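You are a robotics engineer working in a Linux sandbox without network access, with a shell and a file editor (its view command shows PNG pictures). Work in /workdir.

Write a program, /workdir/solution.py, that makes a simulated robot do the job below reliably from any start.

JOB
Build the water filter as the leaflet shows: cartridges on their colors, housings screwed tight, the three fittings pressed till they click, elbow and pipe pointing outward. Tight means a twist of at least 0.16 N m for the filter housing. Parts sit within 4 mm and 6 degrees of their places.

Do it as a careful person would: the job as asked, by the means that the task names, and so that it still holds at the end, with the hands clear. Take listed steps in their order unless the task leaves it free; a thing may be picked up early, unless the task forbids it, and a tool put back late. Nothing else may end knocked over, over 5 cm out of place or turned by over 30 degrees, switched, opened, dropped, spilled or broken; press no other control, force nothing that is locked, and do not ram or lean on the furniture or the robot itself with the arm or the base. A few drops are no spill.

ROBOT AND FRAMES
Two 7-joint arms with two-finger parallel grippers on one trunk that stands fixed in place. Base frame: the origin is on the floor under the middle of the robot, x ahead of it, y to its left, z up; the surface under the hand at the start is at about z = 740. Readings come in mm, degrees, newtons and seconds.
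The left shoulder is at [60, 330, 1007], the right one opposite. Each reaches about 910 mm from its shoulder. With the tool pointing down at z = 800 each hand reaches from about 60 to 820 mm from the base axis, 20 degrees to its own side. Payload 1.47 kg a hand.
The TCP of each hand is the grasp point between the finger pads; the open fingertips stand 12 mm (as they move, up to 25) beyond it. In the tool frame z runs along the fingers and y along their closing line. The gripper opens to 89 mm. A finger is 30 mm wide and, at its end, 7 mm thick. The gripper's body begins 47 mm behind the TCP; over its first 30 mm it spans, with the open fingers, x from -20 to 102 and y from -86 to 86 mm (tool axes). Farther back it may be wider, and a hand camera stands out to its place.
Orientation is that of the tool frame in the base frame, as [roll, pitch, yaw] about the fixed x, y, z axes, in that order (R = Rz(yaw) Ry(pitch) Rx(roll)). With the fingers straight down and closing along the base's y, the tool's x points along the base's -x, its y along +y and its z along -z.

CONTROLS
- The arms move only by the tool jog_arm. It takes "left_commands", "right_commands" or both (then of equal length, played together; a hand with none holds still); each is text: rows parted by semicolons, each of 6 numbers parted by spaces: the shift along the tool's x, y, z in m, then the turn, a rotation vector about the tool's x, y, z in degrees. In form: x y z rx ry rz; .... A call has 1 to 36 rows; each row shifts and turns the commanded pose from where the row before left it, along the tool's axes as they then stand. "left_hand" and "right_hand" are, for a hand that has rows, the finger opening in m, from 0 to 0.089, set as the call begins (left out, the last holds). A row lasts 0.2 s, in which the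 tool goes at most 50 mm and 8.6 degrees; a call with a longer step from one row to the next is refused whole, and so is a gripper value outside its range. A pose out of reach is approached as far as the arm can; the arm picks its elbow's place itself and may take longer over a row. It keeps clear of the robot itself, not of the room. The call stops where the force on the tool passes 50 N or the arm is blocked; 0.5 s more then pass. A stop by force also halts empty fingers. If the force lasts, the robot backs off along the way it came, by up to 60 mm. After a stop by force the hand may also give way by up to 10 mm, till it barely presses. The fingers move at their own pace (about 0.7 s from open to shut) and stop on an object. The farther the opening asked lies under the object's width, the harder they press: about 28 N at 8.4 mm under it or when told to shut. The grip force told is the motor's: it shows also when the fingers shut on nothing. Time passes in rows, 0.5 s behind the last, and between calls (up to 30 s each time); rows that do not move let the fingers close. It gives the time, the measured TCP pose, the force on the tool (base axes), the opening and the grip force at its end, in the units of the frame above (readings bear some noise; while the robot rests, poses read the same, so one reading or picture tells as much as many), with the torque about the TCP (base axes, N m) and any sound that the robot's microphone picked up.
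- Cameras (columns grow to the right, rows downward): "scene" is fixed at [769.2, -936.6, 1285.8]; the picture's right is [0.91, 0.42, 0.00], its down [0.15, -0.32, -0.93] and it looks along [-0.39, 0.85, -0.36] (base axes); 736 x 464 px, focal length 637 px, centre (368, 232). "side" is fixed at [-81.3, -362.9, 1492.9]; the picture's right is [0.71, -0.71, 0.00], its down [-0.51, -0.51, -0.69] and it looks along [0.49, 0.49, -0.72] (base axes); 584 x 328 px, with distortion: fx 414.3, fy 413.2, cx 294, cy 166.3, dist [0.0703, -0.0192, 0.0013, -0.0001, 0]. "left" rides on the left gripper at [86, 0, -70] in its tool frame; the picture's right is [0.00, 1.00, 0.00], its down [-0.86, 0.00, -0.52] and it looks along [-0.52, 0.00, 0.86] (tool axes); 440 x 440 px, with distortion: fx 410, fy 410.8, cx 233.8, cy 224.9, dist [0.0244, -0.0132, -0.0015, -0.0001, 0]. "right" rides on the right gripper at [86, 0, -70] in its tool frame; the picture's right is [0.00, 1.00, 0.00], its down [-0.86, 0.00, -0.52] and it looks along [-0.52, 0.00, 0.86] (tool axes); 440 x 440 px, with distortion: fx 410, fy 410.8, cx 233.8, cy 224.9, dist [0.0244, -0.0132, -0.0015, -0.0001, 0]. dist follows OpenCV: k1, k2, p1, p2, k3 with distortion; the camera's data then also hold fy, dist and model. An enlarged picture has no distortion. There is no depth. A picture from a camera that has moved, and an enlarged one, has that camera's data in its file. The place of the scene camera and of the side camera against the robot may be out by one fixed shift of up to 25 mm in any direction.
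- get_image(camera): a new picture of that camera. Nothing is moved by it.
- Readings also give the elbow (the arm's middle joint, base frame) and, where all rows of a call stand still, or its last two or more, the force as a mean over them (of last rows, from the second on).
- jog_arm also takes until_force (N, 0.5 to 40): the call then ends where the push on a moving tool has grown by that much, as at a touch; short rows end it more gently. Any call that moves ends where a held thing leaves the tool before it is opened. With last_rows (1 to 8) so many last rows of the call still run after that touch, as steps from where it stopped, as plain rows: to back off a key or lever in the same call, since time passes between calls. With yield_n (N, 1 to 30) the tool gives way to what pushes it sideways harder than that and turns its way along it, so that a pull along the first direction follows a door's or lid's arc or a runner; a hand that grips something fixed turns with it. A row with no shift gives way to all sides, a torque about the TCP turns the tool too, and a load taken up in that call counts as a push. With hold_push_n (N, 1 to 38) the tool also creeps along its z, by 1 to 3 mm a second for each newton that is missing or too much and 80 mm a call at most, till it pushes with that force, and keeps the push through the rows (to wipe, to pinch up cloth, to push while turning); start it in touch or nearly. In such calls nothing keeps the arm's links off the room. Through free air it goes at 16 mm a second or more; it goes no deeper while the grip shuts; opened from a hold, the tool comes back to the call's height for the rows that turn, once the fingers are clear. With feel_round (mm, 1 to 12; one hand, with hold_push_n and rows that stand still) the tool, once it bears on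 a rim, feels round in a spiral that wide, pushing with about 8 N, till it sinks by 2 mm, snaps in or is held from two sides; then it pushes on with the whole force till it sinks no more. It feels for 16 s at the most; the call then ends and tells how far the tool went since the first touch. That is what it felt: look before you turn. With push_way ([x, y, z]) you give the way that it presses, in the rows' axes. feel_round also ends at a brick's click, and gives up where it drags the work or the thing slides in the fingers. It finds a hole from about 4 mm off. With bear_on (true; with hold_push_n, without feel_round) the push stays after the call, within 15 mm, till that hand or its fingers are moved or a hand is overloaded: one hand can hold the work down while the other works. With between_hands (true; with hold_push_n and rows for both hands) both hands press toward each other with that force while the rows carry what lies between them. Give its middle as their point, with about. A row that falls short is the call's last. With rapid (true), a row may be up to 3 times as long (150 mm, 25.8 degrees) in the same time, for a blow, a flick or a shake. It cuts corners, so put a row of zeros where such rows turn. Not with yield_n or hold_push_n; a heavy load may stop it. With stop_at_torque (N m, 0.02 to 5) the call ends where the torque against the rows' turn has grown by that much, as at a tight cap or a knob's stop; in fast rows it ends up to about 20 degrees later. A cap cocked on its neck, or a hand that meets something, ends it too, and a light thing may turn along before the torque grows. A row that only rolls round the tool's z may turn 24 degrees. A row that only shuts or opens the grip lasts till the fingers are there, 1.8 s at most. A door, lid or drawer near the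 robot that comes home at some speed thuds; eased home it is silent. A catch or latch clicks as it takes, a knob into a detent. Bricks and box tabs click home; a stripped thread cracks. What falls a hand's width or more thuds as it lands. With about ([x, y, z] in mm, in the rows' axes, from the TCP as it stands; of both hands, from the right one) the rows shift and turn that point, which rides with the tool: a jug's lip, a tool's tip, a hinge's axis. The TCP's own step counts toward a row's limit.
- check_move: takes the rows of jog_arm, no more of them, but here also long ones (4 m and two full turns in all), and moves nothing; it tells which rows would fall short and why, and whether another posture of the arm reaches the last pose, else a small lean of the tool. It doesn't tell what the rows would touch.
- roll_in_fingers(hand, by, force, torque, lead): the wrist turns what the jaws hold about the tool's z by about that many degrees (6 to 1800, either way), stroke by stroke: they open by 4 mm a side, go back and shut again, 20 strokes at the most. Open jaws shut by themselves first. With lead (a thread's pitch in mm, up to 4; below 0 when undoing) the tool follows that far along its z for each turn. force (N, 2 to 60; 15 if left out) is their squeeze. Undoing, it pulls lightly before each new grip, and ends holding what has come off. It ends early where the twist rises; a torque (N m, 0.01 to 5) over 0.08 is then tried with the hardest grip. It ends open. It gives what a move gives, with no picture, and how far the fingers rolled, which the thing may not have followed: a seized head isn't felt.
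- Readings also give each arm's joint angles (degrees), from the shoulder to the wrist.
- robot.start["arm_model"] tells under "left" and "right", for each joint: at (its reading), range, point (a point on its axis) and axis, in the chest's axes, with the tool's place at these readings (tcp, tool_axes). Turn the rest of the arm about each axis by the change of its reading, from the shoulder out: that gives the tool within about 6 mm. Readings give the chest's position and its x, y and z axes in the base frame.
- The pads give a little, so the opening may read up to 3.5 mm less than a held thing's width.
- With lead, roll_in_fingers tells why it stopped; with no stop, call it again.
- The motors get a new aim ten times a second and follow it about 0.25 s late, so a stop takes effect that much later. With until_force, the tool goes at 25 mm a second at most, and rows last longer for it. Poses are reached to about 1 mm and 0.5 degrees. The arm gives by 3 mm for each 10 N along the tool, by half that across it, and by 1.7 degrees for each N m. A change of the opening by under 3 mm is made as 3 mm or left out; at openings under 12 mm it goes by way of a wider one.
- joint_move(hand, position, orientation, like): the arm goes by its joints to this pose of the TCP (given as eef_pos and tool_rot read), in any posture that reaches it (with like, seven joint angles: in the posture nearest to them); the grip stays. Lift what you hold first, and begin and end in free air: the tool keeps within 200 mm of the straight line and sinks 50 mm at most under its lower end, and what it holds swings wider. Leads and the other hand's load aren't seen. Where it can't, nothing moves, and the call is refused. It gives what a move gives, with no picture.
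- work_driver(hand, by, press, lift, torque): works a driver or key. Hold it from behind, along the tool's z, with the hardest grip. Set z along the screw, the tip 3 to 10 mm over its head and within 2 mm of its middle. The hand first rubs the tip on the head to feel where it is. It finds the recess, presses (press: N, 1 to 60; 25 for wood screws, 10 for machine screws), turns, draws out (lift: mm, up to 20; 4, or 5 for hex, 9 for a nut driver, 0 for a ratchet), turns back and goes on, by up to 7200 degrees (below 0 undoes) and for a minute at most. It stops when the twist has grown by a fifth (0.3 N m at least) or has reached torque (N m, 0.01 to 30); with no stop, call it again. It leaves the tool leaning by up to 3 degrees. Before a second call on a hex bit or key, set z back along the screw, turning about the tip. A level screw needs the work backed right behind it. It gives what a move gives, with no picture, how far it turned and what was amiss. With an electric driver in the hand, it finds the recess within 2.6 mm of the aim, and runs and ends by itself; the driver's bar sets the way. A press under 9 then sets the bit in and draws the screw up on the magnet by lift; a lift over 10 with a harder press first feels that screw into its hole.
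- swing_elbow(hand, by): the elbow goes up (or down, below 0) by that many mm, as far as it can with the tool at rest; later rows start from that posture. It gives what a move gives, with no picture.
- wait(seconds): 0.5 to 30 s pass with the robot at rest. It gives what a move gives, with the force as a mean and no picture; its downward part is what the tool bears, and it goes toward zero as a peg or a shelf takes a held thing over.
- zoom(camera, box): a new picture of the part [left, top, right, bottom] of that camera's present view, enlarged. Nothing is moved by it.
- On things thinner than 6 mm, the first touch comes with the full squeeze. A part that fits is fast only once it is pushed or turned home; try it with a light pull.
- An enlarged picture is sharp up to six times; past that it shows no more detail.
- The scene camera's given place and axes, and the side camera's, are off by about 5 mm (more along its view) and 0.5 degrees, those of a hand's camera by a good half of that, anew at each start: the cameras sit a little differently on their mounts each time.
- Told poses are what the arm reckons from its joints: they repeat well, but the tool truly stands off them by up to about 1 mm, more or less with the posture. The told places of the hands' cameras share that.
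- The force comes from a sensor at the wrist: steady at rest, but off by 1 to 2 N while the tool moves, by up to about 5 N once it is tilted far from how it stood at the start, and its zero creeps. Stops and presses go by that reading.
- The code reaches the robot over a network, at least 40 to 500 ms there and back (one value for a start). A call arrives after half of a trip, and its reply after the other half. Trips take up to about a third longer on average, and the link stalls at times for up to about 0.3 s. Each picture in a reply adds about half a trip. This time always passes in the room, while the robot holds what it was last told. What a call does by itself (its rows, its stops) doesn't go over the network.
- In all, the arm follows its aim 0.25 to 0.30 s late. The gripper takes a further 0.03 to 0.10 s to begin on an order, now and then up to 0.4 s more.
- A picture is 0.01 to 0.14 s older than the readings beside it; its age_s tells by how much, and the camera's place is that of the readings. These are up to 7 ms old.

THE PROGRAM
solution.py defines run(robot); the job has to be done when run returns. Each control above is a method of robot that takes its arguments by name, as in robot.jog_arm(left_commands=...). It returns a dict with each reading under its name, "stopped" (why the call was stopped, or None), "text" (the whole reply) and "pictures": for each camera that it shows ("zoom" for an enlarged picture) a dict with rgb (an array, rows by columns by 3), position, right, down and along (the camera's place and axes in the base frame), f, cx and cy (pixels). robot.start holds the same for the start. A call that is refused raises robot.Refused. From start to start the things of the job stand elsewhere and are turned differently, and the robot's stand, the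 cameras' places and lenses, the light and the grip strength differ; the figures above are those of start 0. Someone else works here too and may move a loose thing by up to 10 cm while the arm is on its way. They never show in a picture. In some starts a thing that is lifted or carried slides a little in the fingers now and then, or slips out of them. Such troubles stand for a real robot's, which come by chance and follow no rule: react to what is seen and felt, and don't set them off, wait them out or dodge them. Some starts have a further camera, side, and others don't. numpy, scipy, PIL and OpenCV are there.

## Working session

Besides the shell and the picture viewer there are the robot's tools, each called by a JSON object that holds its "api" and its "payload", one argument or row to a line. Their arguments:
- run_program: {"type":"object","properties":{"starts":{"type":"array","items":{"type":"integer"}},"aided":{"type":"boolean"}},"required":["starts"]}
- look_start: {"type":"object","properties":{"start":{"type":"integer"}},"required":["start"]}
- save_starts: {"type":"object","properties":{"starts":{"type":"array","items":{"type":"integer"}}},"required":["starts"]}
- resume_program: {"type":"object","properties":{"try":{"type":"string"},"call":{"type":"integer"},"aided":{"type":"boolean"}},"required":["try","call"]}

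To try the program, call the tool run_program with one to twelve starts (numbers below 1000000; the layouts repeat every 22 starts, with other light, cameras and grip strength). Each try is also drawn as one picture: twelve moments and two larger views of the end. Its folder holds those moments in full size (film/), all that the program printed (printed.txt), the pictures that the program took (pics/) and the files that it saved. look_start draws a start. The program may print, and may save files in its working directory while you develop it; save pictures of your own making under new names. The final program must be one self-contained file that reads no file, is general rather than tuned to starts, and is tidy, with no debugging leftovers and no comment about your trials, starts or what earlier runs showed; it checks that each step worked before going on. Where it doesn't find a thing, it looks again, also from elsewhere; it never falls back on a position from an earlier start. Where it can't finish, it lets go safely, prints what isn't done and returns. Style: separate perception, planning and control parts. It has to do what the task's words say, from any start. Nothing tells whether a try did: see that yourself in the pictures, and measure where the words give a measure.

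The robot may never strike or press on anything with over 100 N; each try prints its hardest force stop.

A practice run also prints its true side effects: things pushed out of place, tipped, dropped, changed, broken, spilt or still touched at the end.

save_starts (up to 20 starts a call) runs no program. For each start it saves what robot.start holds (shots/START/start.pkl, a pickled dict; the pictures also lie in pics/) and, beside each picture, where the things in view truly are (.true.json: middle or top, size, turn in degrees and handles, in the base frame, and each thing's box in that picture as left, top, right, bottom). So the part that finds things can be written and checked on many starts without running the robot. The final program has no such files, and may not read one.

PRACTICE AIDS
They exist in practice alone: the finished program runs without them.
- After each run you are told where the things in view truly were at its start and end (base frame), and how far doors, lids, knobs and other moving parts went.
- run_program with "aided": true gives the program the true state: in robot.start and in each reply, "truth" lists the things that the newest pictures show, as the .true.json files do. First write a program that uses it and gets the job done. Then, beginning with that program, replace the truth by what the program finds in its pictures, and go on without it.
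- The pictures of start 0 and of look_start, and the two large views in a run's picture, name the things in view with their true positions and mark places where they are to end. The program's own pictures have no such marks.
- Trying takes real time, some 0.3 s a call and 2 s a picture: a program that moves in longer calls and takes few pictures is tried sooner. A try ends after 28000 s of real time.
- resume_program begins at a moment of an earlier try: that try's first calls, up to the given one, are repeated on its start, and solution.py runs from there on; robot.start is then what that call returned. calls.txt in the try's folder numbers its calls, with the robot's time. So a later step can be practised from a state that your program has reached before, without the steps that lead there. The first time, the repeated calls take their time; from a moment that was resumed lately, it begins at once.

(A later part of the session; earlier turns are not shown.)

```bash
cd /workdir && cat src/40_vision.py src/45_finder.py
```

```text
# =============================================================================
# Perception: pictures and the fitting of edges
# =============================================================================

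HUES = {"blue": (130, 30, 0.4), "green": (-160, 35, 0.16), "red": (-24, 16, 0.5),
        "orange": (-63, 12, 0.6), "yellow": (-83, 9, 0.7)}    # angle, width, least chroma


class Camera:
    """How a hand's camera really sits, and which tones grey things have in its pictures."""

    def __init__(self):
        self.correction = np.eye(4)
        self.grey = np.array([5.1, 0, 0], np.float32)


class View:
    """One picture of a hand's camera, freed of distortion."""

    def __init__(self, picture, camera, tool, opening):
        self.camera, self.tool, self.opening = camera, tool, opening
        self.focal, self.centre = picture["f"], np.array([picture["cx"], picture["cy"]]) - 0.5
        self.rgb, self.size = picture["rgb"], np.array(picture["rgb"].shape[1::-1])
        if "dist" in picture:
            told, plain = (np.array([[self.focal, 0, self.centre[0]], [0, fy, self.centre[1]], Z])
                           for fy in (picture.get("fy", self.focal), self.focal))
            grid = cv2.initUndistortRectifyMap(told, np.array(picture["dist"], float), None, plain,
                                               tuple(self.size), cv2.CV_32FC1)
            self.rgb = cv2.remap(self.rgb, *grid, cv2.INTER_CUBIC, borderMode=cv2.BORDER_REPLICATE)
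        self.fingers = [link.moved(tool) for link in finger_solids(round(opening))[:6]]
        self._tones = {}

    @property
    def pose(self):
        return self.tool @ CAMERA_IN_TOOL @ self.camera.correction

    @property
    def eye(self):
        return self.pose[:3, 3]

    def project(self, points):
        """The points' pixels and depths."""
        pose = self.pose
        local = (points - pose[:3, 3]) @ pose[:3, :3]
        depth = np.maximum(local[..., 2], 1.0)
        return local[..., :2] * (self.focal / depth[..., None]) + self.centre, depth

    def shows(self, points, screens=(), border=4):
        """Which points lie in the picture, hidden by neither the fingers nor the screens."""
        pixels, _ = self.project(points)
        shown = ((pixels > border) & (pixels < self.size - 1 - border)).all(-1)
        if shown.any():
            eye, middle = self.eye, points[shown].mean(0)
            spread = np.linalg.norm(points[shown] - middle, axis=1).max()
            sight = Cylinder(eye, middle, spread)
            for screen in [*self.fingers, *screens]:
                if sight.distance(screen.centre) < screen.reach + spread:
                    shown &= ~screen.hides(points, eye)
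        return shown

    def tones(self, blur):
        """Log brightness and two log colour ratios, so that shade changes only the first."""
        if blur not in self._tones:
            smooth = cv2.GaussianBlur(self.rgb.astype(np.float32), (0, 0), blur)
            red, green, blue = np.log(smooth + 10).transpose(2, 0, 1)
            self._tones[blur] = np.dstack([(red + green + blue) / 3, red - green,
                                           blue - (red + green) / 2])
        return self._tones[blur]

    def likeness(self, colour):
        """For each pixel, from 0 to 1, how well it has this colour."""
        light, redness, blueness = (self.tones(1.0) - self.camera.grey).transpose(2, 0, 1)
        chroma = np.hypot(redness, blueness)
        if colour in HUES:
            angle, width, least = HUES[colour]
            off = np.abs(wrap(np.degrees(np.arctan2(blueness, redness)) - angle))
            return ramp(off, 1.6 * width, width) * ramp(chroma, 0.5 * least, least)
        bright = {"white": ramp(light, -1.2, -0.7), "black": ramp(light, -0.4, -0.9), "steel": 1}
        return bright[colour] * ramp(chroma, 0.45, 0.3) * (1 - 0.8 * self.likeness("green"))


def sample(image, pixels):
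    """The image's values at an array of pixels of shape (rows, columns, 2)."""
    pixels = np.ascontiguousarray(pixels, np.float32)
    return cv2.remap(image, pixels, None, cv2.INTER_LINEAR, borderMode=cv2.BORDER_REPLICATE)


@dataclass
class Matches:
    """A shape's edge points, each with the line in a picture on which it was found."""
    view: View
    points: np.ndarray
    normals: np.ndarray
    goals: np.ndarray
    strength: np.ndarray

    def misses(self, pose):
        """How far each point lies from its line, in mm, and how a world shift changes that."""
        points, camera = apply(pose, self.points), self.view.pose
        pixels, depth = self.view.project(points)
        local = (points - camera[:3, 3]) @ camera[:3, :3]
        slope = np.c_[self.normals, -(self.normals * local[:, :2]).sum(1) / depth]
        miss = (self.goals - (pixels * self.normals).sum(1)) * depth / self.view.focal
        return miss, slope @ camera[:3, :3].T, points


def match_edges(view, shape, pose, spread, screens=()):
    """Looks across each of the shape's edges for a step in the picture, about `spread` mm far."""
    if not view.shows(apply(pose, shape.fixed[::4, 0])).any():
        return None
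    local, tangents = shape.edges(apply(inverse(pose), view.eye))
    shown = view.shows(apply(pose, local), screens)
    if shown.sum() < 6:
        return None
    local, tangents = local[shown], tangents[shown]
    pixels, depth = view.project(apply(pose, local))
    along = unit(view.project(apply(pose, local + 0.1 * tangents))[0] - pixels)
    normals = np.c_[along[:, 1], -along[:, 0]]
    scale = view.focal / np.median(depth)
    width = max(spread * scale, 1.2)
    blur = float(min((0.7, 1.0, 1.6, 2.5), key=lambda blur: abs(blur - 0.2 * width)))
    pitch = max(0.5, blur / 2)
    offsets = np.arange(-np.ceil(2.5 * width / pitch) - 2, np.ceil(2.5 * width / pitch) + 3) * pitch
    across = pixels[:, None] + offsets[:, None] * normals[:, None]
    tones, lane = view.tones(blur), np.clip(0.6 * scale, 1.0, 3.0)
    profile = sum(sample(tones, across + k * lane * along[:, None]) for k in (-1, 0, 1)) / 3
    slope = (profile[:, 2:] - profile[:, :-2]) * np.array([0.7, 1, 1]) / (2 * pitch)
    step = np.linalg.norm(slope, axis=2) * 2.5 * np.hypot(blur, 0.9)
    before, middle, after = step[:, :-2], step[:, 1:-1], step[:, 2:]
    strength = middle ** 2 / (middle ** 2 + 0.12 ** 2) * (middle >= np.maximum(before, after))
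    merit = strength * middle ** 0.3 * np.exp(-0.5 * (offsets[2:-2] / width) ** 2)
    best = np.arange(len(local)), merit.argmax(1)
    bend = np.maximum(2 * middle[best] - before[best] - after[best], 1e-6)
    found = offsets[2:-2][best[1]] + pitch * np.clip(0.5 * (after - before)[best] / bend, -1, 1)
    return Matches(view, local, normals, (pixels * normals).sum(1) + found, strength[best])


@dataclass
class Belief:
    """A pose with its uncertainty along and about the axes of a frame (mm, then degrees)."""
    pose: np.ndarray
    sigma: tuple
    axes: np.ndarray = field(default_factory=lambda: np.eye(3))

    def information(self):
        frame = np.kron(np.eye(2), self.axes)
        return frame @ np.diag(np.r_[self.sigma[:3], np.radians(self.sigma[3:])] ** -2.0) @ frame.T


def fit_pose(shape, belief, views, spreads, screens=(), start=None):
    """Lays the shape's edges on those in the pictures, looking less far in each round."""
    pose, prior = belief.pose if start is None else start, belief.information()
    for spread in spreads:
        found = [m for m in (match_edges(v, shape, pose, spread, screens) for v in views) if m]
        for tolerance in (1.0, 0.7, 0.5):
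            pivot = apply(pose, shape.middle)
            normal, pull = prior.copy(), prior @ difference(belief.pose, pose, shape.middle)
            for matches in found:
                miss, slope, points = matches.misses(pose)
                rows = np.c_[slope, np.cross(points - pivot, slope)]
                noise = 0.3 + np.linalg.norm(pivot - matches.view.eye) / 300
                outlier = miss / (tolerance * max(spread, noise))
                weight = (matches.strength / (1 + outlier ** 2) ** 2
                          * min(1, 80 / len(miss)) / noise ** 2)
                normal += rows.T @ (rows * weight[:, None])
                pull += rows.T @ (miss * weight)
            pose = nudged(pose, np.linalg.solve(normal, pull), pivot)
    return pose


def edge_support(shape, pose, views, screens=()):
    """How well the pictures bear out the shape's edges in all its zones, and how many were tried."""
    sums, counts = np.zeros((2, len(shape.zones)))
    for view in views:
        tolerance = 0.4 + np.linalg.norm(apply(pose, shape.middle) - view.eye) / 400
        matches = match_edges(view, shape, pose, tolerance, screens)
        if matches:
            zone = np.linalg.norm(matches.points[:, None] - shape.zones, axis=2).argmin(1)
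            np.add.at(sums, zone, matches.strength * np.exp(-0.5 * (matches.misses(pose)[0] / tolerance) ** 2))
            np.add.at(counts, zone, 1)
    if not counts.any():
        return 0.0, 0
    means = (sums + 0.5) / (counts + 2)
    return float(np.exp(np.average(np.log(means), weights=np.sqrt(counts)))), int(counts.sum())


def calibrate(camera, views):
    """Learns the camera's grey from the table, and its true place from the hand's own fingers."""
    tones = np.vstack([view.tones(1.0)[::5, ::5].reshape(-1, 3) for view in views])
    bright = tones[tones[:, 0] > np.percentile(tones[:, 0], 50)]
    plain = bright[(np.abs(bright[:, 1:] - [0.04, -0.1]) < [0.15, 0.3]).all(1)]
    if len(plain) > 100:
        camera.grey = np.median(plain, axis=0)

    camera.correction = np.eye(4)
    own = [copy.copy(view) for view in views]
    for view in own:
        view.tool, view.fingers = np.eye(4), []
    shape = finger_shape(np.median([view.opening for view in views]))
    belief = Belief(np.eye(4), (3, 3, 3, 0.25, 0.25, 0.25))
    fits = [fit_pose(shape, belief, own, (2.5, 1.5, 0.8, 0.4), start=shift(offset))
            for offset in (0 * X, 3 * X, -3 * X, 3 * Y, -3 * Y, 4 * Z, -4 * Z)]
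    seen = max(fits, key=lambda pose: edge_support(shape, pose, own))
    camera.correction = inverse(CAMERA_IN_TOOL) @ inverse(seen) @ CAMERA_IN_TOOL

# =============================================================================
# Perception: the model of the table, and finding things on it
# =============================================================================

LEAST_RATING = 0.36


@dataclass(eq=False)
class Thing:
    kind: Kind
    pose: np.ndarray = None         # None while it isn't known where the thing is
    seat: np.ndarray = None         # its place in the base's frame, once it has been put there
    doubted: bool = False           # it has to be looked for before it is handled

    @property
    def solids(self):
        return [solid.moved(self.pose) for solid in self.kind.shape.solids]

    @property
    def points(self):
        return apply(self.pose, self.kind.shape.points)

    @property
    def middle(self):
        return apply(self.pose, self.kind.shape.middle)


class World:
    """Where the things are believed to be."""

    def __init__(self):
        self.board, self.leaflet, self.base = Thing(BOARD), Thing(LEAFLET), Thing(BASE)
        self.holder, self.parts = Thing(HOLDER), [Thing(kind) for kind in PARTS]

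    def put(self, thing, pose):
        """Notes where a thing is, and so where the things are that it carries."""
        if thing is self.board:
            self.holder.pose = pose @ shift(PIPE_HOLDER)
        for part in self.parts if thing is self.base and thing.pose is not None else ():
            if part.seat is not None:
                part.pose = pose @ inverse(thing.pose) @ part.pose
        thing.pose, thing.doubted = pose, False

    def things(self, but=()):
        return [thing for thing in (self.board, self.holder, self.leaflet, self.base, *self.parts)
                if thing.pose is not None and thing not in but]

    def solids(self, but=()):
        return [solid for thing in self.things(but) for solid in thing.solids]

    def floor(self, points, kind=None):
        """The height of the table, the board or the base's plate under the points."""
        height = np.full(points.shape[:-1], TABLE_TOP)
        for top, half in ((self.board, BOARD_HALF), (self.base, BASE_HALF)):
            if top.kind is kind or kind is LEAFLET:
                break
            if top.pose is not None:
                over = (np.abs(apply(inverse(top.pose), points)[..., :2]) <= half).all(-1)
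                height = np.where(over, top.pose[2, 3], height)
        return height

    def has_room(self, thing, pose):
        """Whether the thing can be there: on the table, and not inside another."""
        if thing is self.board:
            return True
        points = apply(pose, thing.kind.shape.points)
        on_table = apply(inverse(self.board.pose), points.mean(0))[1] > -BOARD_HALF[1] - TABLE_RIM
        sunk = [(solid.distance(points) < -4).mean() for solid in self.solids(but=(thing, self.board))]
        return on_table and sum(sunk) < 0.03

    def settled(self, kind, pose):
        """The pose raised or lowered till the thing touches what is under it."""
        points = apply(pose, kind.shape.points)
        return shift(0, 0, (self.floor(points, kind) - points[:, 2]).max()) @ pose


class Evidence:
    """A picture prepared for trying very many poses against it."""

    DIRECTIONS = 8

    def __init__(self, view, colour, screens, tolerance):
        self.view, self.colour = view, view.likeness(colour)
        rows, columns = np.gradient(view.tones(1.0) * np.float32([0.7, 1, 1]), axis=(0, 1))
        xx, yy, xy = (columns ** 2).sum(2), (rows ** 2).sum(2), (rows * columns).sum(2)
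        strength = (xx + yy) / (xx + yy + 0.035 ** 2)
        along = np.arctan2(2 * xy, xx - yy) + np.pi
        self.scale = view.focal / (view.eye[2] - TABLE_TOP)
        pixels = tolerance * self.scale
        disc = cv2.getStructuringElement(cv2.MORPH_ELLIPSE, (2 * round(0.6 * pixels) + 1,) * 2)
        self.edges = np.stack([cv2.GaussianBlur(cv2.dilate(
            np.float32(strength * ramp(np.cos(along - angle), 0.2, 0.9)), disc), (0, 0), pixels / 2)
            for angle in np.linspace(0, 2 * np.pi, self.DIRECTIONS, False)])
        self.clear = np.ones(self.colour.shape, np.uint8)
        for screen in [*view.fingers, *screens]:
            outline, depth = view.project(screen.surface(screen.reach / 3))
            if (depth > 20).any():
                cv2.fillConvexPoly(self.clear, cv2.convexHull(np.int32(outline[depth > 20])), 0)
        self.clear[[0, -1]] = self.clear[:, [0, -1]] = 0

    def _locate(self, places, offsets):
        pose, view = self.view.pose, self.view
        local = (np.float32((places - pose[:3, 3]) @ pose[:3, :3]).T[:, :, None]
                 + np.float32(offsets @ pose[:3, :3]).T[:, None])
        rays = local[:2] / np.maximum(local[2], 1)
        column, row = (np.clip(rays[k] * view.focal + np.float32(view.centre[k] + 0.5), 0,
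                               view.size[k] - 1).astype(np.int32) for k in (0, 1))
        return rays, row, column

    def colour_at(self, places, offsets):
        """For each place, the sum of the colour's likeness at the offsets, and how many show."""
        _, row, column = self._locate(places, offsets)
        clear = self.clear[row, column]
        return np.array([(self.colour[row, column] * clear).sum(1), clear.sum(1)])

    def busy_at(self, places, offset, radius):
        """For each place, how full of edges the picture is around the offset."""
        size = 2 * round(radius * self.scale) + 1
        _, row, column = self._locate(places, offset)
        return cv2.blur(self.edges.max(0) * self.clear, (size, size))[row, column][:, 0]

    def edges_at(self, places, offsets, tangents):
        """The same for the strength of edges that run along the tangents."""
        rays, row, column = self._locate(places, offsets)
        x, y, z = np.float32(tangents @ self.view.pose[:3, :3]).T
        angle = np.arctan2(y - rays[1] * z, x - rays[0] * z)
        direction = np.rint(angle * (self.DIRECTIONS / np.pi)).astype(np.int32) % self.DIRECTIONS
        clear = self.clear[row, column]
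        return np.array([(self.edges[direction, row, column] * clear).sum(1), clear.sum(1)])


@dataclass
class Search:
    """Where to look for a thing's middle, and how finely."""
    low: np.ndarray
    high: np.ndarray
    step: float = 3.0
    headings: np.ndarray = field(default_factory=lambda: np.arange(0, 360, 10))


def search_area(world, thing, middle=None, reach=None):
    """The search for a thing around a point, or else wherever it may stand."""
    if thing is world.board:
        return Search(np.array([250, -200]), np.array([750, 350]), 10, np.arange(-100, -79, 2))
    board = world.board.pose[:3, 3]
    if thing is world.leaflet:
        return Search(board + (185, -500, 0), board + (450, 400, 0), 4, np.arange(-130, -49, 3))
    low, high = board + (-200, -560, 0), board + (400, 560, 0)
    if middle is not None:
        low, high = np.maximum(low, middle - reach), np.minimum(high, middle + reach)
    return Search(low, high, 6, np.arange(0, 360, 6)) if thing is world.base else Search(low, high)


def propose(world, kind, rests, views, search, screens, count=8):
    """The likeliest rough poses of a thing, out of all places, rests and headings."""
    shape = kind.shape
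    grid = np.stack(np.meshgrid(*(np.arange(low, high, search.step) for low, high
                                  in zip(search.low[:2], search.high[:2])), [0]), -1).reshape(-1, 3)
    grid[:, 2] = world.floor(grid, kind)
    evidence = [Evidence(view, kind.colour, screens, search.step) for view in views]
    found = []
    for rest in rests:
        key = min(shape.spots, key=lambda spot: np.linalg.norm(spot - shape.middle))
        rest = shift(*-apply(rest, key)[:2], -apply(rest, shape.points)[:, 2].min()) @ rest
        key = apply(rest, key)[None]
        places = grid if kind is BOARD else grid[promising(evidence, grid, key, kind)]
        near = [(item, item.view.shows(places + key, border=-30 - 0.4 * np.ptp(shape.points, axis=0).max()))
                for item in evidence]
        marks = thinned(np.stack(shape.edges(apply(inverse(rest), (0, -1, 450))), 1), 60)
        spots = thinned(shape.spots, 20)
        period = 1 if kind.round and abs(rest[2, 2]) > 0.9 else 180 if kind.reversible else 360
        for angle in search.headings[search.headings < period]:
            pose = turn(Z, angle) @ rest
            edge, colour = np.zeros((2, 2, len(places)))
            for item, shown in near:
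                colour[:, shown] += item.colour_at(places[shown], apply(pose, spots))
                edge[:, shown] += item.edges_at(places[shown], apply(pose, marks[:, 0]),
                                                marks[:, 1] @ pose[:3, :3].T)
            score = (edge[0] / (edge[1] + 0.25 * len(marks))
                     * (0.2 + colour[0] / (colour[1] + 0.1 * len(spots))))
            found += [(score[k], shift(places[k]) @ pose) for k in np.argsort(-score)[:12]]
    chosen = []
    for _, pose in sorted(found, key=lambda entry: -entry[0]):
        if len(chosen) < count and all(mismatch(kind, pose, other) > 3 * search.step for other in chosen):
            chosen.append(pose)
    return chosen


def promising(evidence, grid, key, kind):
    """The places where the colour shows; for a thing of no hue, edges have to be near too."""
    keep = np.zeros(len(grid), bool)
    for item in evidence:
        hopeful = item.colour_at(grid, key)[0] > 0.3
        if kind.colour not in HUES:
            hopeful &= item.busy_at(grid, key, 0.12 * np.ptp(kind.shape.points, axis=0).max()) > 0.25
        keep |= hopeful
    return keep


def mismatch(kind, pose, other):
    """How far apart two poses put the ends of a thing, alike ends counting as the same."""
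    low, high = kind.shape.points.min(0), kind.shape.points.max(0)
    ends = [low[2] * Z, high[2] * Z] + ([] if kind.round else [high[0] * X + high[2] * Z, low])
    here, there = apply(pose, ends), apply(other, ends)
    return min(np.linalg.norm(here - there[::way], axis=1).max()
               for way in ((1, -1) if kind.reversible else (1,)))


def colour_support(kind, pose, views, screens=()):
    """The share of the thing's visible surface that has its colour."""
    spots, values = apply(pose, kind.shape.spots), []
    for view in views:
        shown = view.shows(spots, screens)
        if shown.any():
            values += list(sample(view.likeness(kind.colour), view.project(spots[shown])[0][None])[0])
    return float(np.mean(values or [0]))


def rating(kind, pose, views, screens=()):
    """From 0 to 1, how well the pictures show this thing in this pose."""
    support, count = edge_support(kind.shape, pose, views, screens)
    return support * count / (count + 10) * (0.25 + 0.75 * colour_support(kind, pose, views, screens))


def refine(world, kind, pose, views, screens, spreads):
    """Fits a thing that rests on something: level if the pictures agree, else leaning."""
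    shape = kind.shape
    flat = world.settled(kind, nearest_rest(kind, pose))
    if kind not in PARTS:
        return fit_pose(shape, Belief(flat, (20, 20, 0.001, 0.001, 0.001, 30)), views, spreads, screens)
    flat = fit_pose(shape, Belief(flat, (20, 20, 0.2, 0.3, 0.3, 30)), views, spreads, screens)
    leaning = fit_pose(shape, Belief(pose, (20, 20, 6, 12, 12, 30)), views, spreads, screens)
    leaning = fit_pose(shape, Belief(world.settled(kind, leaning), (20, 20, 1.0, 12, 12, 30)), views,
                       spreads[-2:], screens, start=leaning)
    gain = edge_support(shape, leaning, views, screens)[0] - edge_support(shape, flat, views, screens)[0]
    return leaning if gain > 0.04 else flat


def nearest_rest(kind, pose):
    """The pose tipped by the least angle into an attitude in which the thing rests."""
    turns = []
    for rest in kind.rests + kind.rare_rests + (UPTURNED,) * kind.reversible:
        up = pose[:3, :3] @ rest[2, :3]
        if kind.round and abs(rest[2, 2]) < 0.5:
            up = unit(Z - pose[:3, 2] * pose[2, 2] + 1e-6 * pose[:3, 0])
        turns.append((angle_between(up, Z), np.cross(up, Z) + 1e-12))
    angle, axis = min(turns, key=lambda entry: entry[0])
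    return turn(axis, angle, apply(pose, kind.shape.middle)) @ pose


def detect(world, thing, views, search):
    """The thing's best pose in the pictures, with its rating; known things are left out."""
    kind = thing.kind
    screens = world.solids(but=(thing, world.board))
    best = 0.0, None
    for rests in (kind.rests, kind.rare_rests):
        if best[0] < LEAST_RATING:
            for pose in propose(world, kind, rests, views, search, screens):
                pose = refine(world, kind, pose, views, screens, (1.5 * search.step, 3, 2, 1.2, 1))
                score = rating(kind, pose, views, screens)
                if score > best[0] and world.has_room(thing, pose):
                    best = score, pose
    return best


CLOSE_SPREADS = (4, 2.5, 1.5, 1.0, 0.6)


def track(world, thing, views):
    """The thing's pose near the one believed, with its rating."""
    kind, screens = thing.kind, world.solids(but=(thing, world.board))
    if thing.seat is not None:
        screens = world.solids(but=(thing, world.board, world.base))
        pose = fit_pose(kind.shape, Belief(thing.pose, (1.5, 1.5, 2, 1.5, 1.5, 10)), views,
                        CLOSE_SPREADS[1:], screens)
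    elif kind in PARTS:
        pose = refine(world, kind, thing.pose, views, screens, CLOSE_SPREADS)
    else:
        pose = fit_pose(kind.shape, Belief(thing.pose, (4, 4, 0.001, 0.001, 0.001, 1)), views,
                        CLOSE_SPREADS, screens)
    return rating(kind, pose, views, screens), pose


def fit_held(kind, pose, view):
    """Where the part in the hand is."""
    belief = Belief(pose, (1.0, 0.4, 0.4, 0.5, 3, 3), view.tool[:3, :3])
    return fit_pose(kind.shape, belief, [view], CLOSE_SPREADS[1:])
```

```bash
cd /workdir && cat src/50_planning.py
```

```text
# =============================================================================
# Planning: grasps
# =============================================================================

PAD_HALF = 16.0         # half of a finger's width
FLOOR_GAP = 1.5         # left between a fingertip and what it reaches down to


@dataclass(eq=False)
class Grasp:
    pose: np.ndarray    # of the tool, in the part's frame
    width: float
    cost: float = 0.0
    play: float = 7.0   # how far each open finger stands from the part

    @property
    def opening(self):
        return min(round(self.width + 2 * self.play), FULL_OPENING) if self.width else 0

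    @property
    def tilt(self):
        return angle_between(self.pose[:3, 2], -Z)


def tip_frame(tilt, depth, height, flip):
    """The tool's axes at the fingertips, for a hand that leans from a part's axis toward its +x.

    The pads reach `depth` past the axis and come down to `height` on it.
    """
    sine, cosine = np.sin(np.radians(tilt)), np.cos(np.radians(tilt))
    return (shift(PAD_HALF * cosine - depth, 0, height + PAD_HALF * sine) @ turn(Y, tilt)
            @ FINGERS_DOWN @ turn(Z, 180 * flip))


@lru_cache(maxsize=None)
def skin(kind):
    return np.vstack([solid.surface(1.5) for solid in kind.shape.solids])


def pinch(kind, frame):
    """The grasp that the pads make when they close from this tip frame; None if it is unsound."""
    local = apply(inverse(frame), skin(kind))
    between = local[(np.abs(local[:, 0]) < PAD_HALF + 1.5) & (local[:, 2] < 1.5) & (local[:, 2] > -40)]
    if not len(between):
        return None
    low, high = between[:, 1].min(), between[:, 1].max()
    held = between[(np.abs(between[:, 0]) < PAD_HALF - 2.5) & (between[:, 2] < -2.5)]
    sides = [held[np.abs(held[:, 1] - end) < 0.15][:, ::2] for end in (low, high)]
    if not (len(sides[0]) and len(sides[1])) or high - low > FULL_OPENING - 12:
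        return None
    skew = distance.cdist(*(thinned(side, 60) for side in sides)).min() / (high - low)
    span = max(np.linalg.norm(np.ptp(side, axis=0)) for side in sides)
    if skew > 0.13 or span < 3:
        return None
    pose = frame @ shift(0, (low + high) / 2, -fingertip(high - low))
    return Grasp(pose, high - low, 1.5 * ramp(span, 18, 3) + 4 * skew)


def grasps(world, kind, pose):
    """Ways to hold a part, cheapest first, each with the part's poses in which it may be used."""
    flipped = shift(0, 0, kind.length) @ UPTURNED
    found = []
    for part in [pose] + [pose @ flipped] * kind.reversible:
        up = part[2, :3]
        if kind.round and abs(up[2]) < 0.75:
            part = part @ turn(Z, heading(up))
        if up[2] > 0.75:
            found += standing_grasps(kind, part, np.eye(4))
        elif up[2] > -0.75:
            found += lying_grasps(world, kind, part)
        elif not kind.reversible:
            found += standing_grasps(kind, part, flipped)
    found = [(replace(grasp, play=play, cost=grasp.cost + extra), poses) for grasp, poses in found
             if grasp for play, extra in ((7.0, 0), (3.5, 1.5))]
    return sorted(found, key=lambda entry: entry[0].cost)


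def standing_grasps(kind, pose, top):
    turns = [turn(Z, angle) for angle in range(0, 360, 15)]
    found = []
    for tilt, height in itertools.product((0, 15, 30, 45, 60), kind.holds):
        depth = PAD_HALF * np.cos(np.radians(tilt)) + 10 * np.sin(np.radians(tilt))
        for side in [np.eye(4)] if kind.round else turns:
            grasp = pinch(kind, top @ side @ tip_frame(tilt, depth, height, 0))
            if grasp:
                grasp.cost += tilt / 25 + 0.15 * kind.holds.index(height)
                poses = [pose @ way for way in turns] if kind.round else [pose]
                found += [(replace(grasp, pose=grasp.pose @ turn(Z, flip)), poses)
                          for flip in ((0, 180) if tilt else (0,))]
    return found


def lying_grasps(world, kind, pose):
    above = turn(Z, heading(pose[2, :3]))
    found = []
    for tilt, height in itertools.product((45, 38, 52, 30, 60, 70, 90), kind.holds):
        depth = PAD_HALF * np.cos(np.radians(tilt)) + 14 * np.sin(np.radians(tilt))
        grasp = pinch(kind, above @ tip_frame(tilt, depth, height, 0))
        width = grasp.width if grasp else 24
        for _ in range(2):
            tool = pose @ above @ tip_frame(tilt, depth, height, 0)
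            tips = apply(tool, [(x, y * (width / 2 + reach), 0) for x in (-PAD_HALF, 0, PAD_HALF)
                                for y in (-1, 1) for reach in (0, 7, 14)])
            depth -= max(0, (world.floor(tips) + FLOOR_GAP - tips[:, 2]).max())
        grasp = pinch(kind, above @ tip_frame(tilt, depth, height, 0))
        if grasp:
            grasp.cost += abs(tilt - 45) / 40
            found += [(replace(grasp, pose=grasp.pose @ turn(Z, flip)), [pose]) for flip in (0, 180)]
    return found


def presses(kind):
    """Ways to push a fitting home: shut fingers on its top, or for the pipe pads on its shoulder."""
    found = []
    for tilt, side, flip in itertools.product((0, 10, 20, 30, 40, 50, 60), range(0, 360, 15), (0, 1)):
        cosine = np.cos(np.radians(tilt))
        if kind is PIPE and tilt >= 30:
            frame, width = tip_frame(tilt, 2 * PAD_HALF * cosine - 1, 40, flip), 9.6
        elif kind is not PIPE and tilt <= 30 and (tilt or not flip):
            frame, width = tip_frame(tilt, PAD_HALF * cosine * (2 if tilt else 1), kind.length, flip), 0
        else:
            continue
        found.append(Grasp(turn(Z, side) @ frame @ shift(0, 0, -fingertip(width)), width,
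                           abs(tilt - 40 * (kind is PIPE)) / 20, play=5.0))
    return found


# =============================================================================
# Planning: free room, reach and routes
# =============================================================================

APPROACH = 60.0         # the empty hand comes this far along its own axis
ROUTE_GAP = 22.0        # kept between a travelling hand and everything else
ROBOT_BODY = [Box((-135, -45, 0), (-45, 45, 1500)), Box((-200, -120, 1450), (100, 120, 1900))]


class Room:
    """What an arm has to keep clear of."""

    SIDE, BACK = 560.0, 560.0       # how far beyond the board's middle there is sure to be no wall
    SIGHT = 45.0                    # clearances are told up to this size

    def __init__(self, world, but=(), more=()):
        self.solids = [*ROBOT_BODY, *more]
        self.limit = np.array([1000.0, 700.0])
        for thing in world.things(but):
            slab = shift(0, 0, -2 * (thing.kind in (BOARD, BASE)))
            self.solids += [thing.solids[0].moved(slab), *thing.solids[1:]]
        if world.board.pose is not None:
            self.limit = np.maximum(world.board.pose[:2, 3] + (self.BACK, self.SIDE), 620)
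        if world.leaflet.pose is None:
            edge = 540 if world.board.pose is None else world.board.pose[0, 3] + BOARD_HALF[1] + 30
            self.solids.append(Box((edge, -450, TABLE_TOP), (1100, 450, 1005)))

    def clearance(self, points):
        """For each set of points, its least distance from anything; level tops count 2 mm lower."""
        gap = np.minimum(points[..., 2].min(1) - TABLE_TOP + 2, (self.limit - points[..., :2].max(1)).min(1))
        return np.minimum(gap, least_distance(self.solids, points, self.SIGHT))


def least_distance(solids, points, sight):
    centres = (points.min(1) + points.max(1)) / 2
    radii = np.linalg.norm(points.max(1) - centres, axis=1)
    gap = np.full(len(points), sight)
    for solid in solids:
        near = (solid.distance(centres) < radii + gap) & (gap > 0)
        if near.any():
            gap[near] = np.minimum(gap[near], solid.distance(points[near]).min(1))
    return gap


def posture_costs(chain, room, joints):
    """A price for each posture that grows as joints near their limits and links near things."""
    links = chain.link_points(joints)
    tools = chain.forward(joints)[0]
    gap = np.minimum.reduce([links[..., 2].min(1) - TABLE_TOP,
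                             (room.limit - links[..., :2].max(1)).min(1),
                             least_distance(room.solids, links[:, 2:], 120.0)]) - chain.LINK_RADIUS
    column = np.stack([np.tile(chain.shoulder - k * 70 * Z, (len(joints), 1)) for k in range(4)], 1)
    hand = apply(tools, [(0, 0, -20), (0, 0, -100), (70, 0, -80), (0, 0, -190)])
    own = np.concatenate([column, links[:, :6]], 1)
    gap = np.minimum(gap, np.linalg.norm(hand[:, :, None] - own[:, None], axis=3).min((1, 2)) - 115)
    spare = chain.spare(joints)
    return np.where((gap > 8) & (spare > 3), 2 * ramp(gap, 45, 8) + 1.5 * ramp(spare, 20, 3), np.inf)


def solve_postures(chain, room, tools, also):
    """Postures for the tool poses from which the poses in `also` can be reached too, with prices."""
    joints, costs = np.zeros((len(tools), 7)), np.full(len(tools), np.inf)
    wrists = tools[:, :3, 3] - 250 * tools[:, :3, 2] - chain.shoulder
    for swivel in (0, 45, -45):
        todo = np.flatnonzero((costs > 1.5) & (np.linalg.norm(wrists, axis=1) < 800))
        if not len(todo):
            break
        found, reached = chain.postures(tools[todo], swivel)
        todo, found = todo[reached], found[reached]
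        if not len(todo):
            continue
        price = posture_costs(chain, room, found)
        farther = tools[todo].copy()
        farther[:, :3, 3] += 12 * unit(wrists[todo])
        for poses in (farther, *(poses[todo] for poses in also)):
            near, reached = chain.follow(found, poses)
            jump = np.degrees(np.abs(near - found).max(1))
            price = np.maximum(price, np.where(reached & (jump < 50), ramp(jump, 25, 50)
                                               + posture_costs(chain, room, near), np.inf))
        price += abs(swivel) / 90
        better = price < costs[todo]
        joints[todo[better]], costs[todo[better]] = found[better], price[better]
    return joints, costs


def route(chain, room, start, goal, opening, load=None):
    """Postures between which the arm can swing by its joints from start to goal, or None."""
    body = np.vstack([thinned(points, 150) for points in hand_points(round(opening))]
                     + ([] if load is None else [thinned(load, 120)]))
    stops = np.vstack([start, goal, waypoints(chain, start), waypoints(chain, goal)])
    ends = np.isfinite(posture_costs(chain, room, stops))
    tools = chain.forward(stops)[0]
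    lengths = (distance.cdist(stops, stops, "chebyshev") + 0.3
               + distance.cdist(tools[:, :3, 3], tools[:, :3, 3]) / 300)

    def is_clear(one, other):
        count = int(np.degrees(np.abs(stops[other] - stops[one]).max()) / 2.5) + 3
        joints = np.linspace(stops[one], stops[other], count)
        poses = chain.forward(joints)[0]
        places, points = poses[:, :3, 3], apply(poses, body)
        bulge = np.linalg.norm(places - np.linspace(places[0], places[-1], count), axis=1).max()
        if bulge > 170 or places[:, 2].min() < places[[0, -1], 2].min() - 40:
            return False
        gap, wanted = room.clearance(points), np.full(count, ROUTE_GAP)
        for end, stop in ((0, one), (-1, other)):
            if stop < 2:
                moved = np.linalg.norm(points - points[end], axis=2).max(1)
                wanted = np.minimum(wanted, gap[end] - 1 + 0.1 * moved)
        safe = np.isfinite(posture_costs(chain, room, joints))
        return (gap >= wanted).all() and safe[0 if ends[one] else count // 3:].all()

    frontier, before = [(0.0, 0.0, 0, None)], {}
    while frontier and 1 not in before:
        _, length, stop, parent = heapq.heappop(frontier)
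        if stop not in before and (parent is None or is_clear(parent, stop)):
            before[stop] = parent
            for other in np.flatnonzero(ends):
                total = length + lengths[stop, other]
                heapq.heappush(frontier, (total + lengths[other, 1] * (other != 1), total, other, stop))
    if 1 not in before:
        return None
    path = [1]
    while before[path[0]]:
        path.insert(0, before[path[0]])
    return stops[path]


def waypoints(chain, joints):
    """Postures above this one, and plain ones with the fingers down, by which to leave it."""
    tool = chain.forward(joints)[0][0]
    inward = unit((chain.shoulder - tool[:3, 3]) * (1, 1, 0))
    raised = np.array([shift(height * (Z + lean * inward)) @ tool
                       for height, lean in ((35, 0), (70, 0), (120, 0), (190, 0), (70, 0.7), (150, 0.7), (260, 0.5))])
    found, reached = chain.follow(np.tile(joints, (len(raised), 1)), raised, rounds=12)
    plain = np.tile(np.radians([0, -15, 0, 115, 0, 80, 0]), (2, 1))
    plain[:, 0] = np.arctan2(-inward[1], -inward[0]) * chain.axes[0, 2]
    plain[:, 6] = joints[6]
    plain[1, 1:6] = (plain[1, 1:6] + found[-1, 1:6]) / 2
    plain[1, 0] = (plain[1, 0] + found[-1, 0]) / 2
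    return np.vstack([found[reached], plain])


# =============================================================================
# Planning: moving a part
# =============================================================================

@dataclass(eq=False)
class Target:
    """Where a part is to be set down."""
    pose: np.ndarray
    entry: float = 0.0          # how deep it goes into or over something there
    host: Thing = None          # what takes it, if not just a level top
    any_heading: bool = False
    most_tilt: float = 180.0    # of the hand against the part's axis
    slack: float = 6.0          # how far short of the pose the part may come to rest


@dataclass(eq=False)
class Reach:
    """A posture in which an arm holds a part, that stands in this pose, with this grasp."""
    arm: "Arm"
    grasp: Grasp
    pose: np.ndarray
    joints: np.ndarray
    cost: float

    @property
    def tool(self):
        return self.pose @ self.grasp.pose

    def posture(self, tool):
        """The joint angles for a tool pose nearby."""
        return self.arm.chain.follow(self.joints, tool[None])[0][0]


@dataclass(eq=False)
class Move:
    pick: Reach
    place: Reach
    target: Target

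    @property
    def cost(self):
        travel = np.abs(self.pick.joints - self.place.joints).max()
        travel += np.abs(self.pick.joints - self.pick.arm.joints).max()
        return self.pick.grasp.cost + self.pick.cost + self.place.cost + 0.12 * travel


class Planner:
    """Finds which arm can take a part how, and put it where."""

    def __init__(self, world, arms):
        self.world, self.arms = world, arms
        self.active = None          # the arm that is over the table; the other one is parked
        self.failed = []            # (arm, tool pose) that went wrong and isn't tried again

    def room(self, arm, but=(), parked=True):
        other = next(other for other in self.arms if other is not arm)
        return Room(self.world, but, other.chain.solids(other.parking if parked else other.joints))

    def lookout(self, point, reach, slant, azimuths):
        """The handiest arm and posture in which a camera looks at the point, or None."""
        sights = [np.sin(np.radians(slant)) * level(azimuth) + np.cos(np.radians(slant)) * Z for azimuth in azimuths]
        tools = np.array([camera_tool(point + reach * sight, -sight, level(roll))
                          for sight in sights for roll in range(0, 360, 30)])
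        gaps = Room(self.world).clearance(apply(tools, np.vstack(hand_points(round(FULL_OPENING)))))
        tools, found = tools[gaps > 30], []
        for arm in self.arms if len(tools) else ():
            joints, costs = solve_postures(arm.chain, self.room(arm), tools, ())
            costs += 0.3 * np.abs(joints - arm.joints).max(1) + (arm is not self.active)
            found += [(costs.min(), arm, joints[costs.argmin()])] * bool(costs.min() < np.inf)
        return min(found, key=lambda entry: entry[0])[1:] if found else None

    def reaches(self, thing, options, lift, arms=None, touching=False):
        """Those of the (grasp, part's pose) options that the arms can take up and leave again."""
        costs = self.hand_costs(thing, options, lift, touching)
        options = [option for option, cost in zip(options, costs) if cost < np.inf]
        if not options:
            return []
        tools = np.array([pose @ grasp.pose for grasp, pose in options])
        also = (tools @ shift(0, 0, -APPROACH), shift(0, 0, lift) @ tools)
        found = []
        for arm in arms or self.arms:
            joints, prices = solve_postures(arm.chain, self.room(arm, (thing,)), tools, also)
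            prices += costs[costs < np.inf] + 0.4 * (arm is not self.active)
            for failed_arm, tool in self.failed:
                prices += 4 * (failed_arm is arm) * (np.abs(tools - tool) < [0.3, 0.3, 0.3, 25]).all((1, 2))
            found += [Reach(arm, grasp, pose, posture, price)
                      for (grasp, pose), posture, price in zip(options, joints, prices) if price < np.inf]
        return found

    def hand_costs(self, thing, options, lift, touching=False):
        """A price for each option that grows as the hand comes near things."""
        room, costs = Room(self.world, (thing,)), np.zeros(len(options))
        own = {grasp: fits_round(thing.kind, grasp, touching) for grasp in {grasp for grasp, _ in options}}
        costs += [0 if own[grasp] else np.inf for grasp, _ in options]
        tools = np.array([pose @ grasp.pose for grasp, pose in options])
        sizes = [(round(grasp.width), grasp.opening) for grasp, _ in options]
        for size in set(sizes):
            shut, opened = hand_points(size[0]), hand_points(size[1])
            stages = [(opened, 0, 0), (shut, 0, 0), (opened, APPROACH / 3, 0), (opened, APPROACH, 0),
                      (shut, 0, lift / 3), (shut, 0, lift)]
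            for (tips, body), back, up in stages:
                for points, least, ample in ((tips, 3.0, 9.0), (body, 7.0, 25.0)):
                    todo = np.flatnonzero([size == other for other in sizes] & (costs < np.inf))
                    if len(todo):
                        gap = room.clearance(apply(shift(0, 0, up) @ tools[todo] @ shift(0, 0, -back), points))
                        costs[todo] = np.maximum(costs[todo], np.where(gap < least, np.inf,
                                                                       2 * ramp(gap, ample, least)))
        return costs

    def places(self, thing, grasps_, target, arms=None):
        """The reaches with which the part, held with one of these grasps, gets to the target."""
        centre = apply(target.pose, thing.kind.shape.middle * (abs(target.pose[2, 2]) < 0.5))
        axis = target.pose[:3, 2] if target.host else Z
        headings = range(0, 360, 15) if target.any_heading or thing.kind.round else (0,)
        poses = [turn(axis, angle, centre) @ target.pose for angle in headings]
        if not (target.host or thing.kind.round and abs(target.pose[2, 2]) > 0.5):
            gaps = Room(self.world, (thing,)).clearance(apply(shift(0, 0, 12) @ np.array(poses),
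                                                              thing.kind.shape.points))
            poses = [pose for pose, gap in zip(poses, gaps) if gap > 12]
        options = [(grasp, pose) for grasp in grasps_ if grasp.tilt <= target.most_tilt for pose in poses]
        return self.reaches(thing, options, target.entry + 20, arms) if options else []

    def move(self, thing, pose, target):
        """The best way to bring the part from this pose to the target in one grip, or None."""
        best, ways = None, grasps(self.world, thing.kind, pose)
        ways = [way for way in ways if way[0].tilt <= target.most_tilt]
        while ways and (best is None or ways[0][0].cost + 1.2 < best.cost):
            count = max(1, 96 // len(ways[0][1]))
            batch, ways = ways[:count], ways[count:]
            picks = self.reaches(thing, [(grasp, part) for grasp, parts in batch for part in parts], 45)
            usable = sorted({pick.grasp for pick in picks}, key=lambda grasp: grasp.cost)
            while usable and (best is None or usable[0].cost + 1.2 < best.cost):
                count = 6 if target.any_heading or thing.kind.round else 96
                places, usable = self.places(thing, usable[:count], target), usable[count:]
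                moves = [Move(pick, place, target) for pick in picks for place in places
                         if pick.grasp is place.grasp and pick.arm is place.arm]
                best = min(moves + [best] * bool(best), key=lambda move: move.cost, default=None)
        return best

    def plan(self, thing, goal):
        """The next move on the part's way to the goal: straight there, or to where it is regripped."""
        direct = self.move(thing, thing.pose, goal)
        if direct and direct.cost < 7:
            return direct
        fallback = None
        for target in self.stopovers(thing, goal):
            first = self.move(thing, thing.pose, target)
            second = first and self.move(thing, first.place.pose, goal)
            if second:
                return direct if direct and direct.cost < max(first.cost, second.cost) + 2 else first
            fallback = fallback or first
        return direct or fallback

    def stopovers(self, thing, goal):
        """Places where the part may be set down on its way, the handiest first."""
        kind, world = thing.kind, self.world
        spots = self.free_spots(thing, goal.pose[:3, 3])
        if kind is PIPE:
            targets = [Target(world.holder.pose, HOLDER_HEIGHT, world.holder, True),
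                       replace(goal, any_heading=True, most_tilt=180)]
        else:
            targets = [Target(shift(spot), any_heading=True) for spot in spots]
        lying = [rest for rest in kind.rests if abs(rest[2, 2]) < 0.5]
        return targets + [Target(world.settled(kind, shift(spot - apply(rest, kind.shape.middle)) @ rest),
                                 any_heading=True) for spot in spots[:4] for rest in lying]

    def free_spots(self, thing, toward, count=7):
        """Clear places on the board, near the way from the part to a point and in easy reach."""
        board = self.world.board.pose
        spots = apply(board, [(x, y, 0) for x in range(-375, 376, 25) for y in range(-125, 126, 25)])
        others = self.world.solids(but=(thing, self.world.board)) + self.world.board.solids[1:]
        gap = least_distance(others, (spots + 12 * Z)[:, None], 110.0)
        stretch = np.min([np.abs(np.linalg.norm((spots - arm.chain.shoulder)[:, :2], axis=1) - 480)
                          for arm in self.arms], axis=0)
        detour = np.linalg.norm(spots - thing.middle, axis=1) + np.linalg.norm(spots - toward, axis=1)
        costs = np.where(gap > 48, detour / 200 + stretch / 100 - gap / 25, np.inf)
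        chosen = []
        while len(chosen) < count and costs.min() < np.inf:
            chosen.append(spots[costs.argmin()])
            costs[np.linalg.norm(spots - chosen[-1], axis=1) < 85] = np.inf
        return chosen


def fits_round(kind, grasp, touching):
    """Whether the hand gets to the grasp without meeting the part anywhere but with its pads."""
    for opening, back in ((grasp.opening, 0), (grasp.opening, APPROACH / 3), (round(grasp.width), 0)):
        tips, body = hand_points(opening)
        tool = grasp.pose @ shift(0, 0, -back)
        shut = opening < grasp.opening or not opening
        for points, least in ((tips, -2.0 if shut or touching else 2.0), (body, 2.5 if shut else 4.0)):
            if min(solid.distance(apply(tool, points)).min() for solid in kind.shape.solids) < least:
                return False
    return True
```

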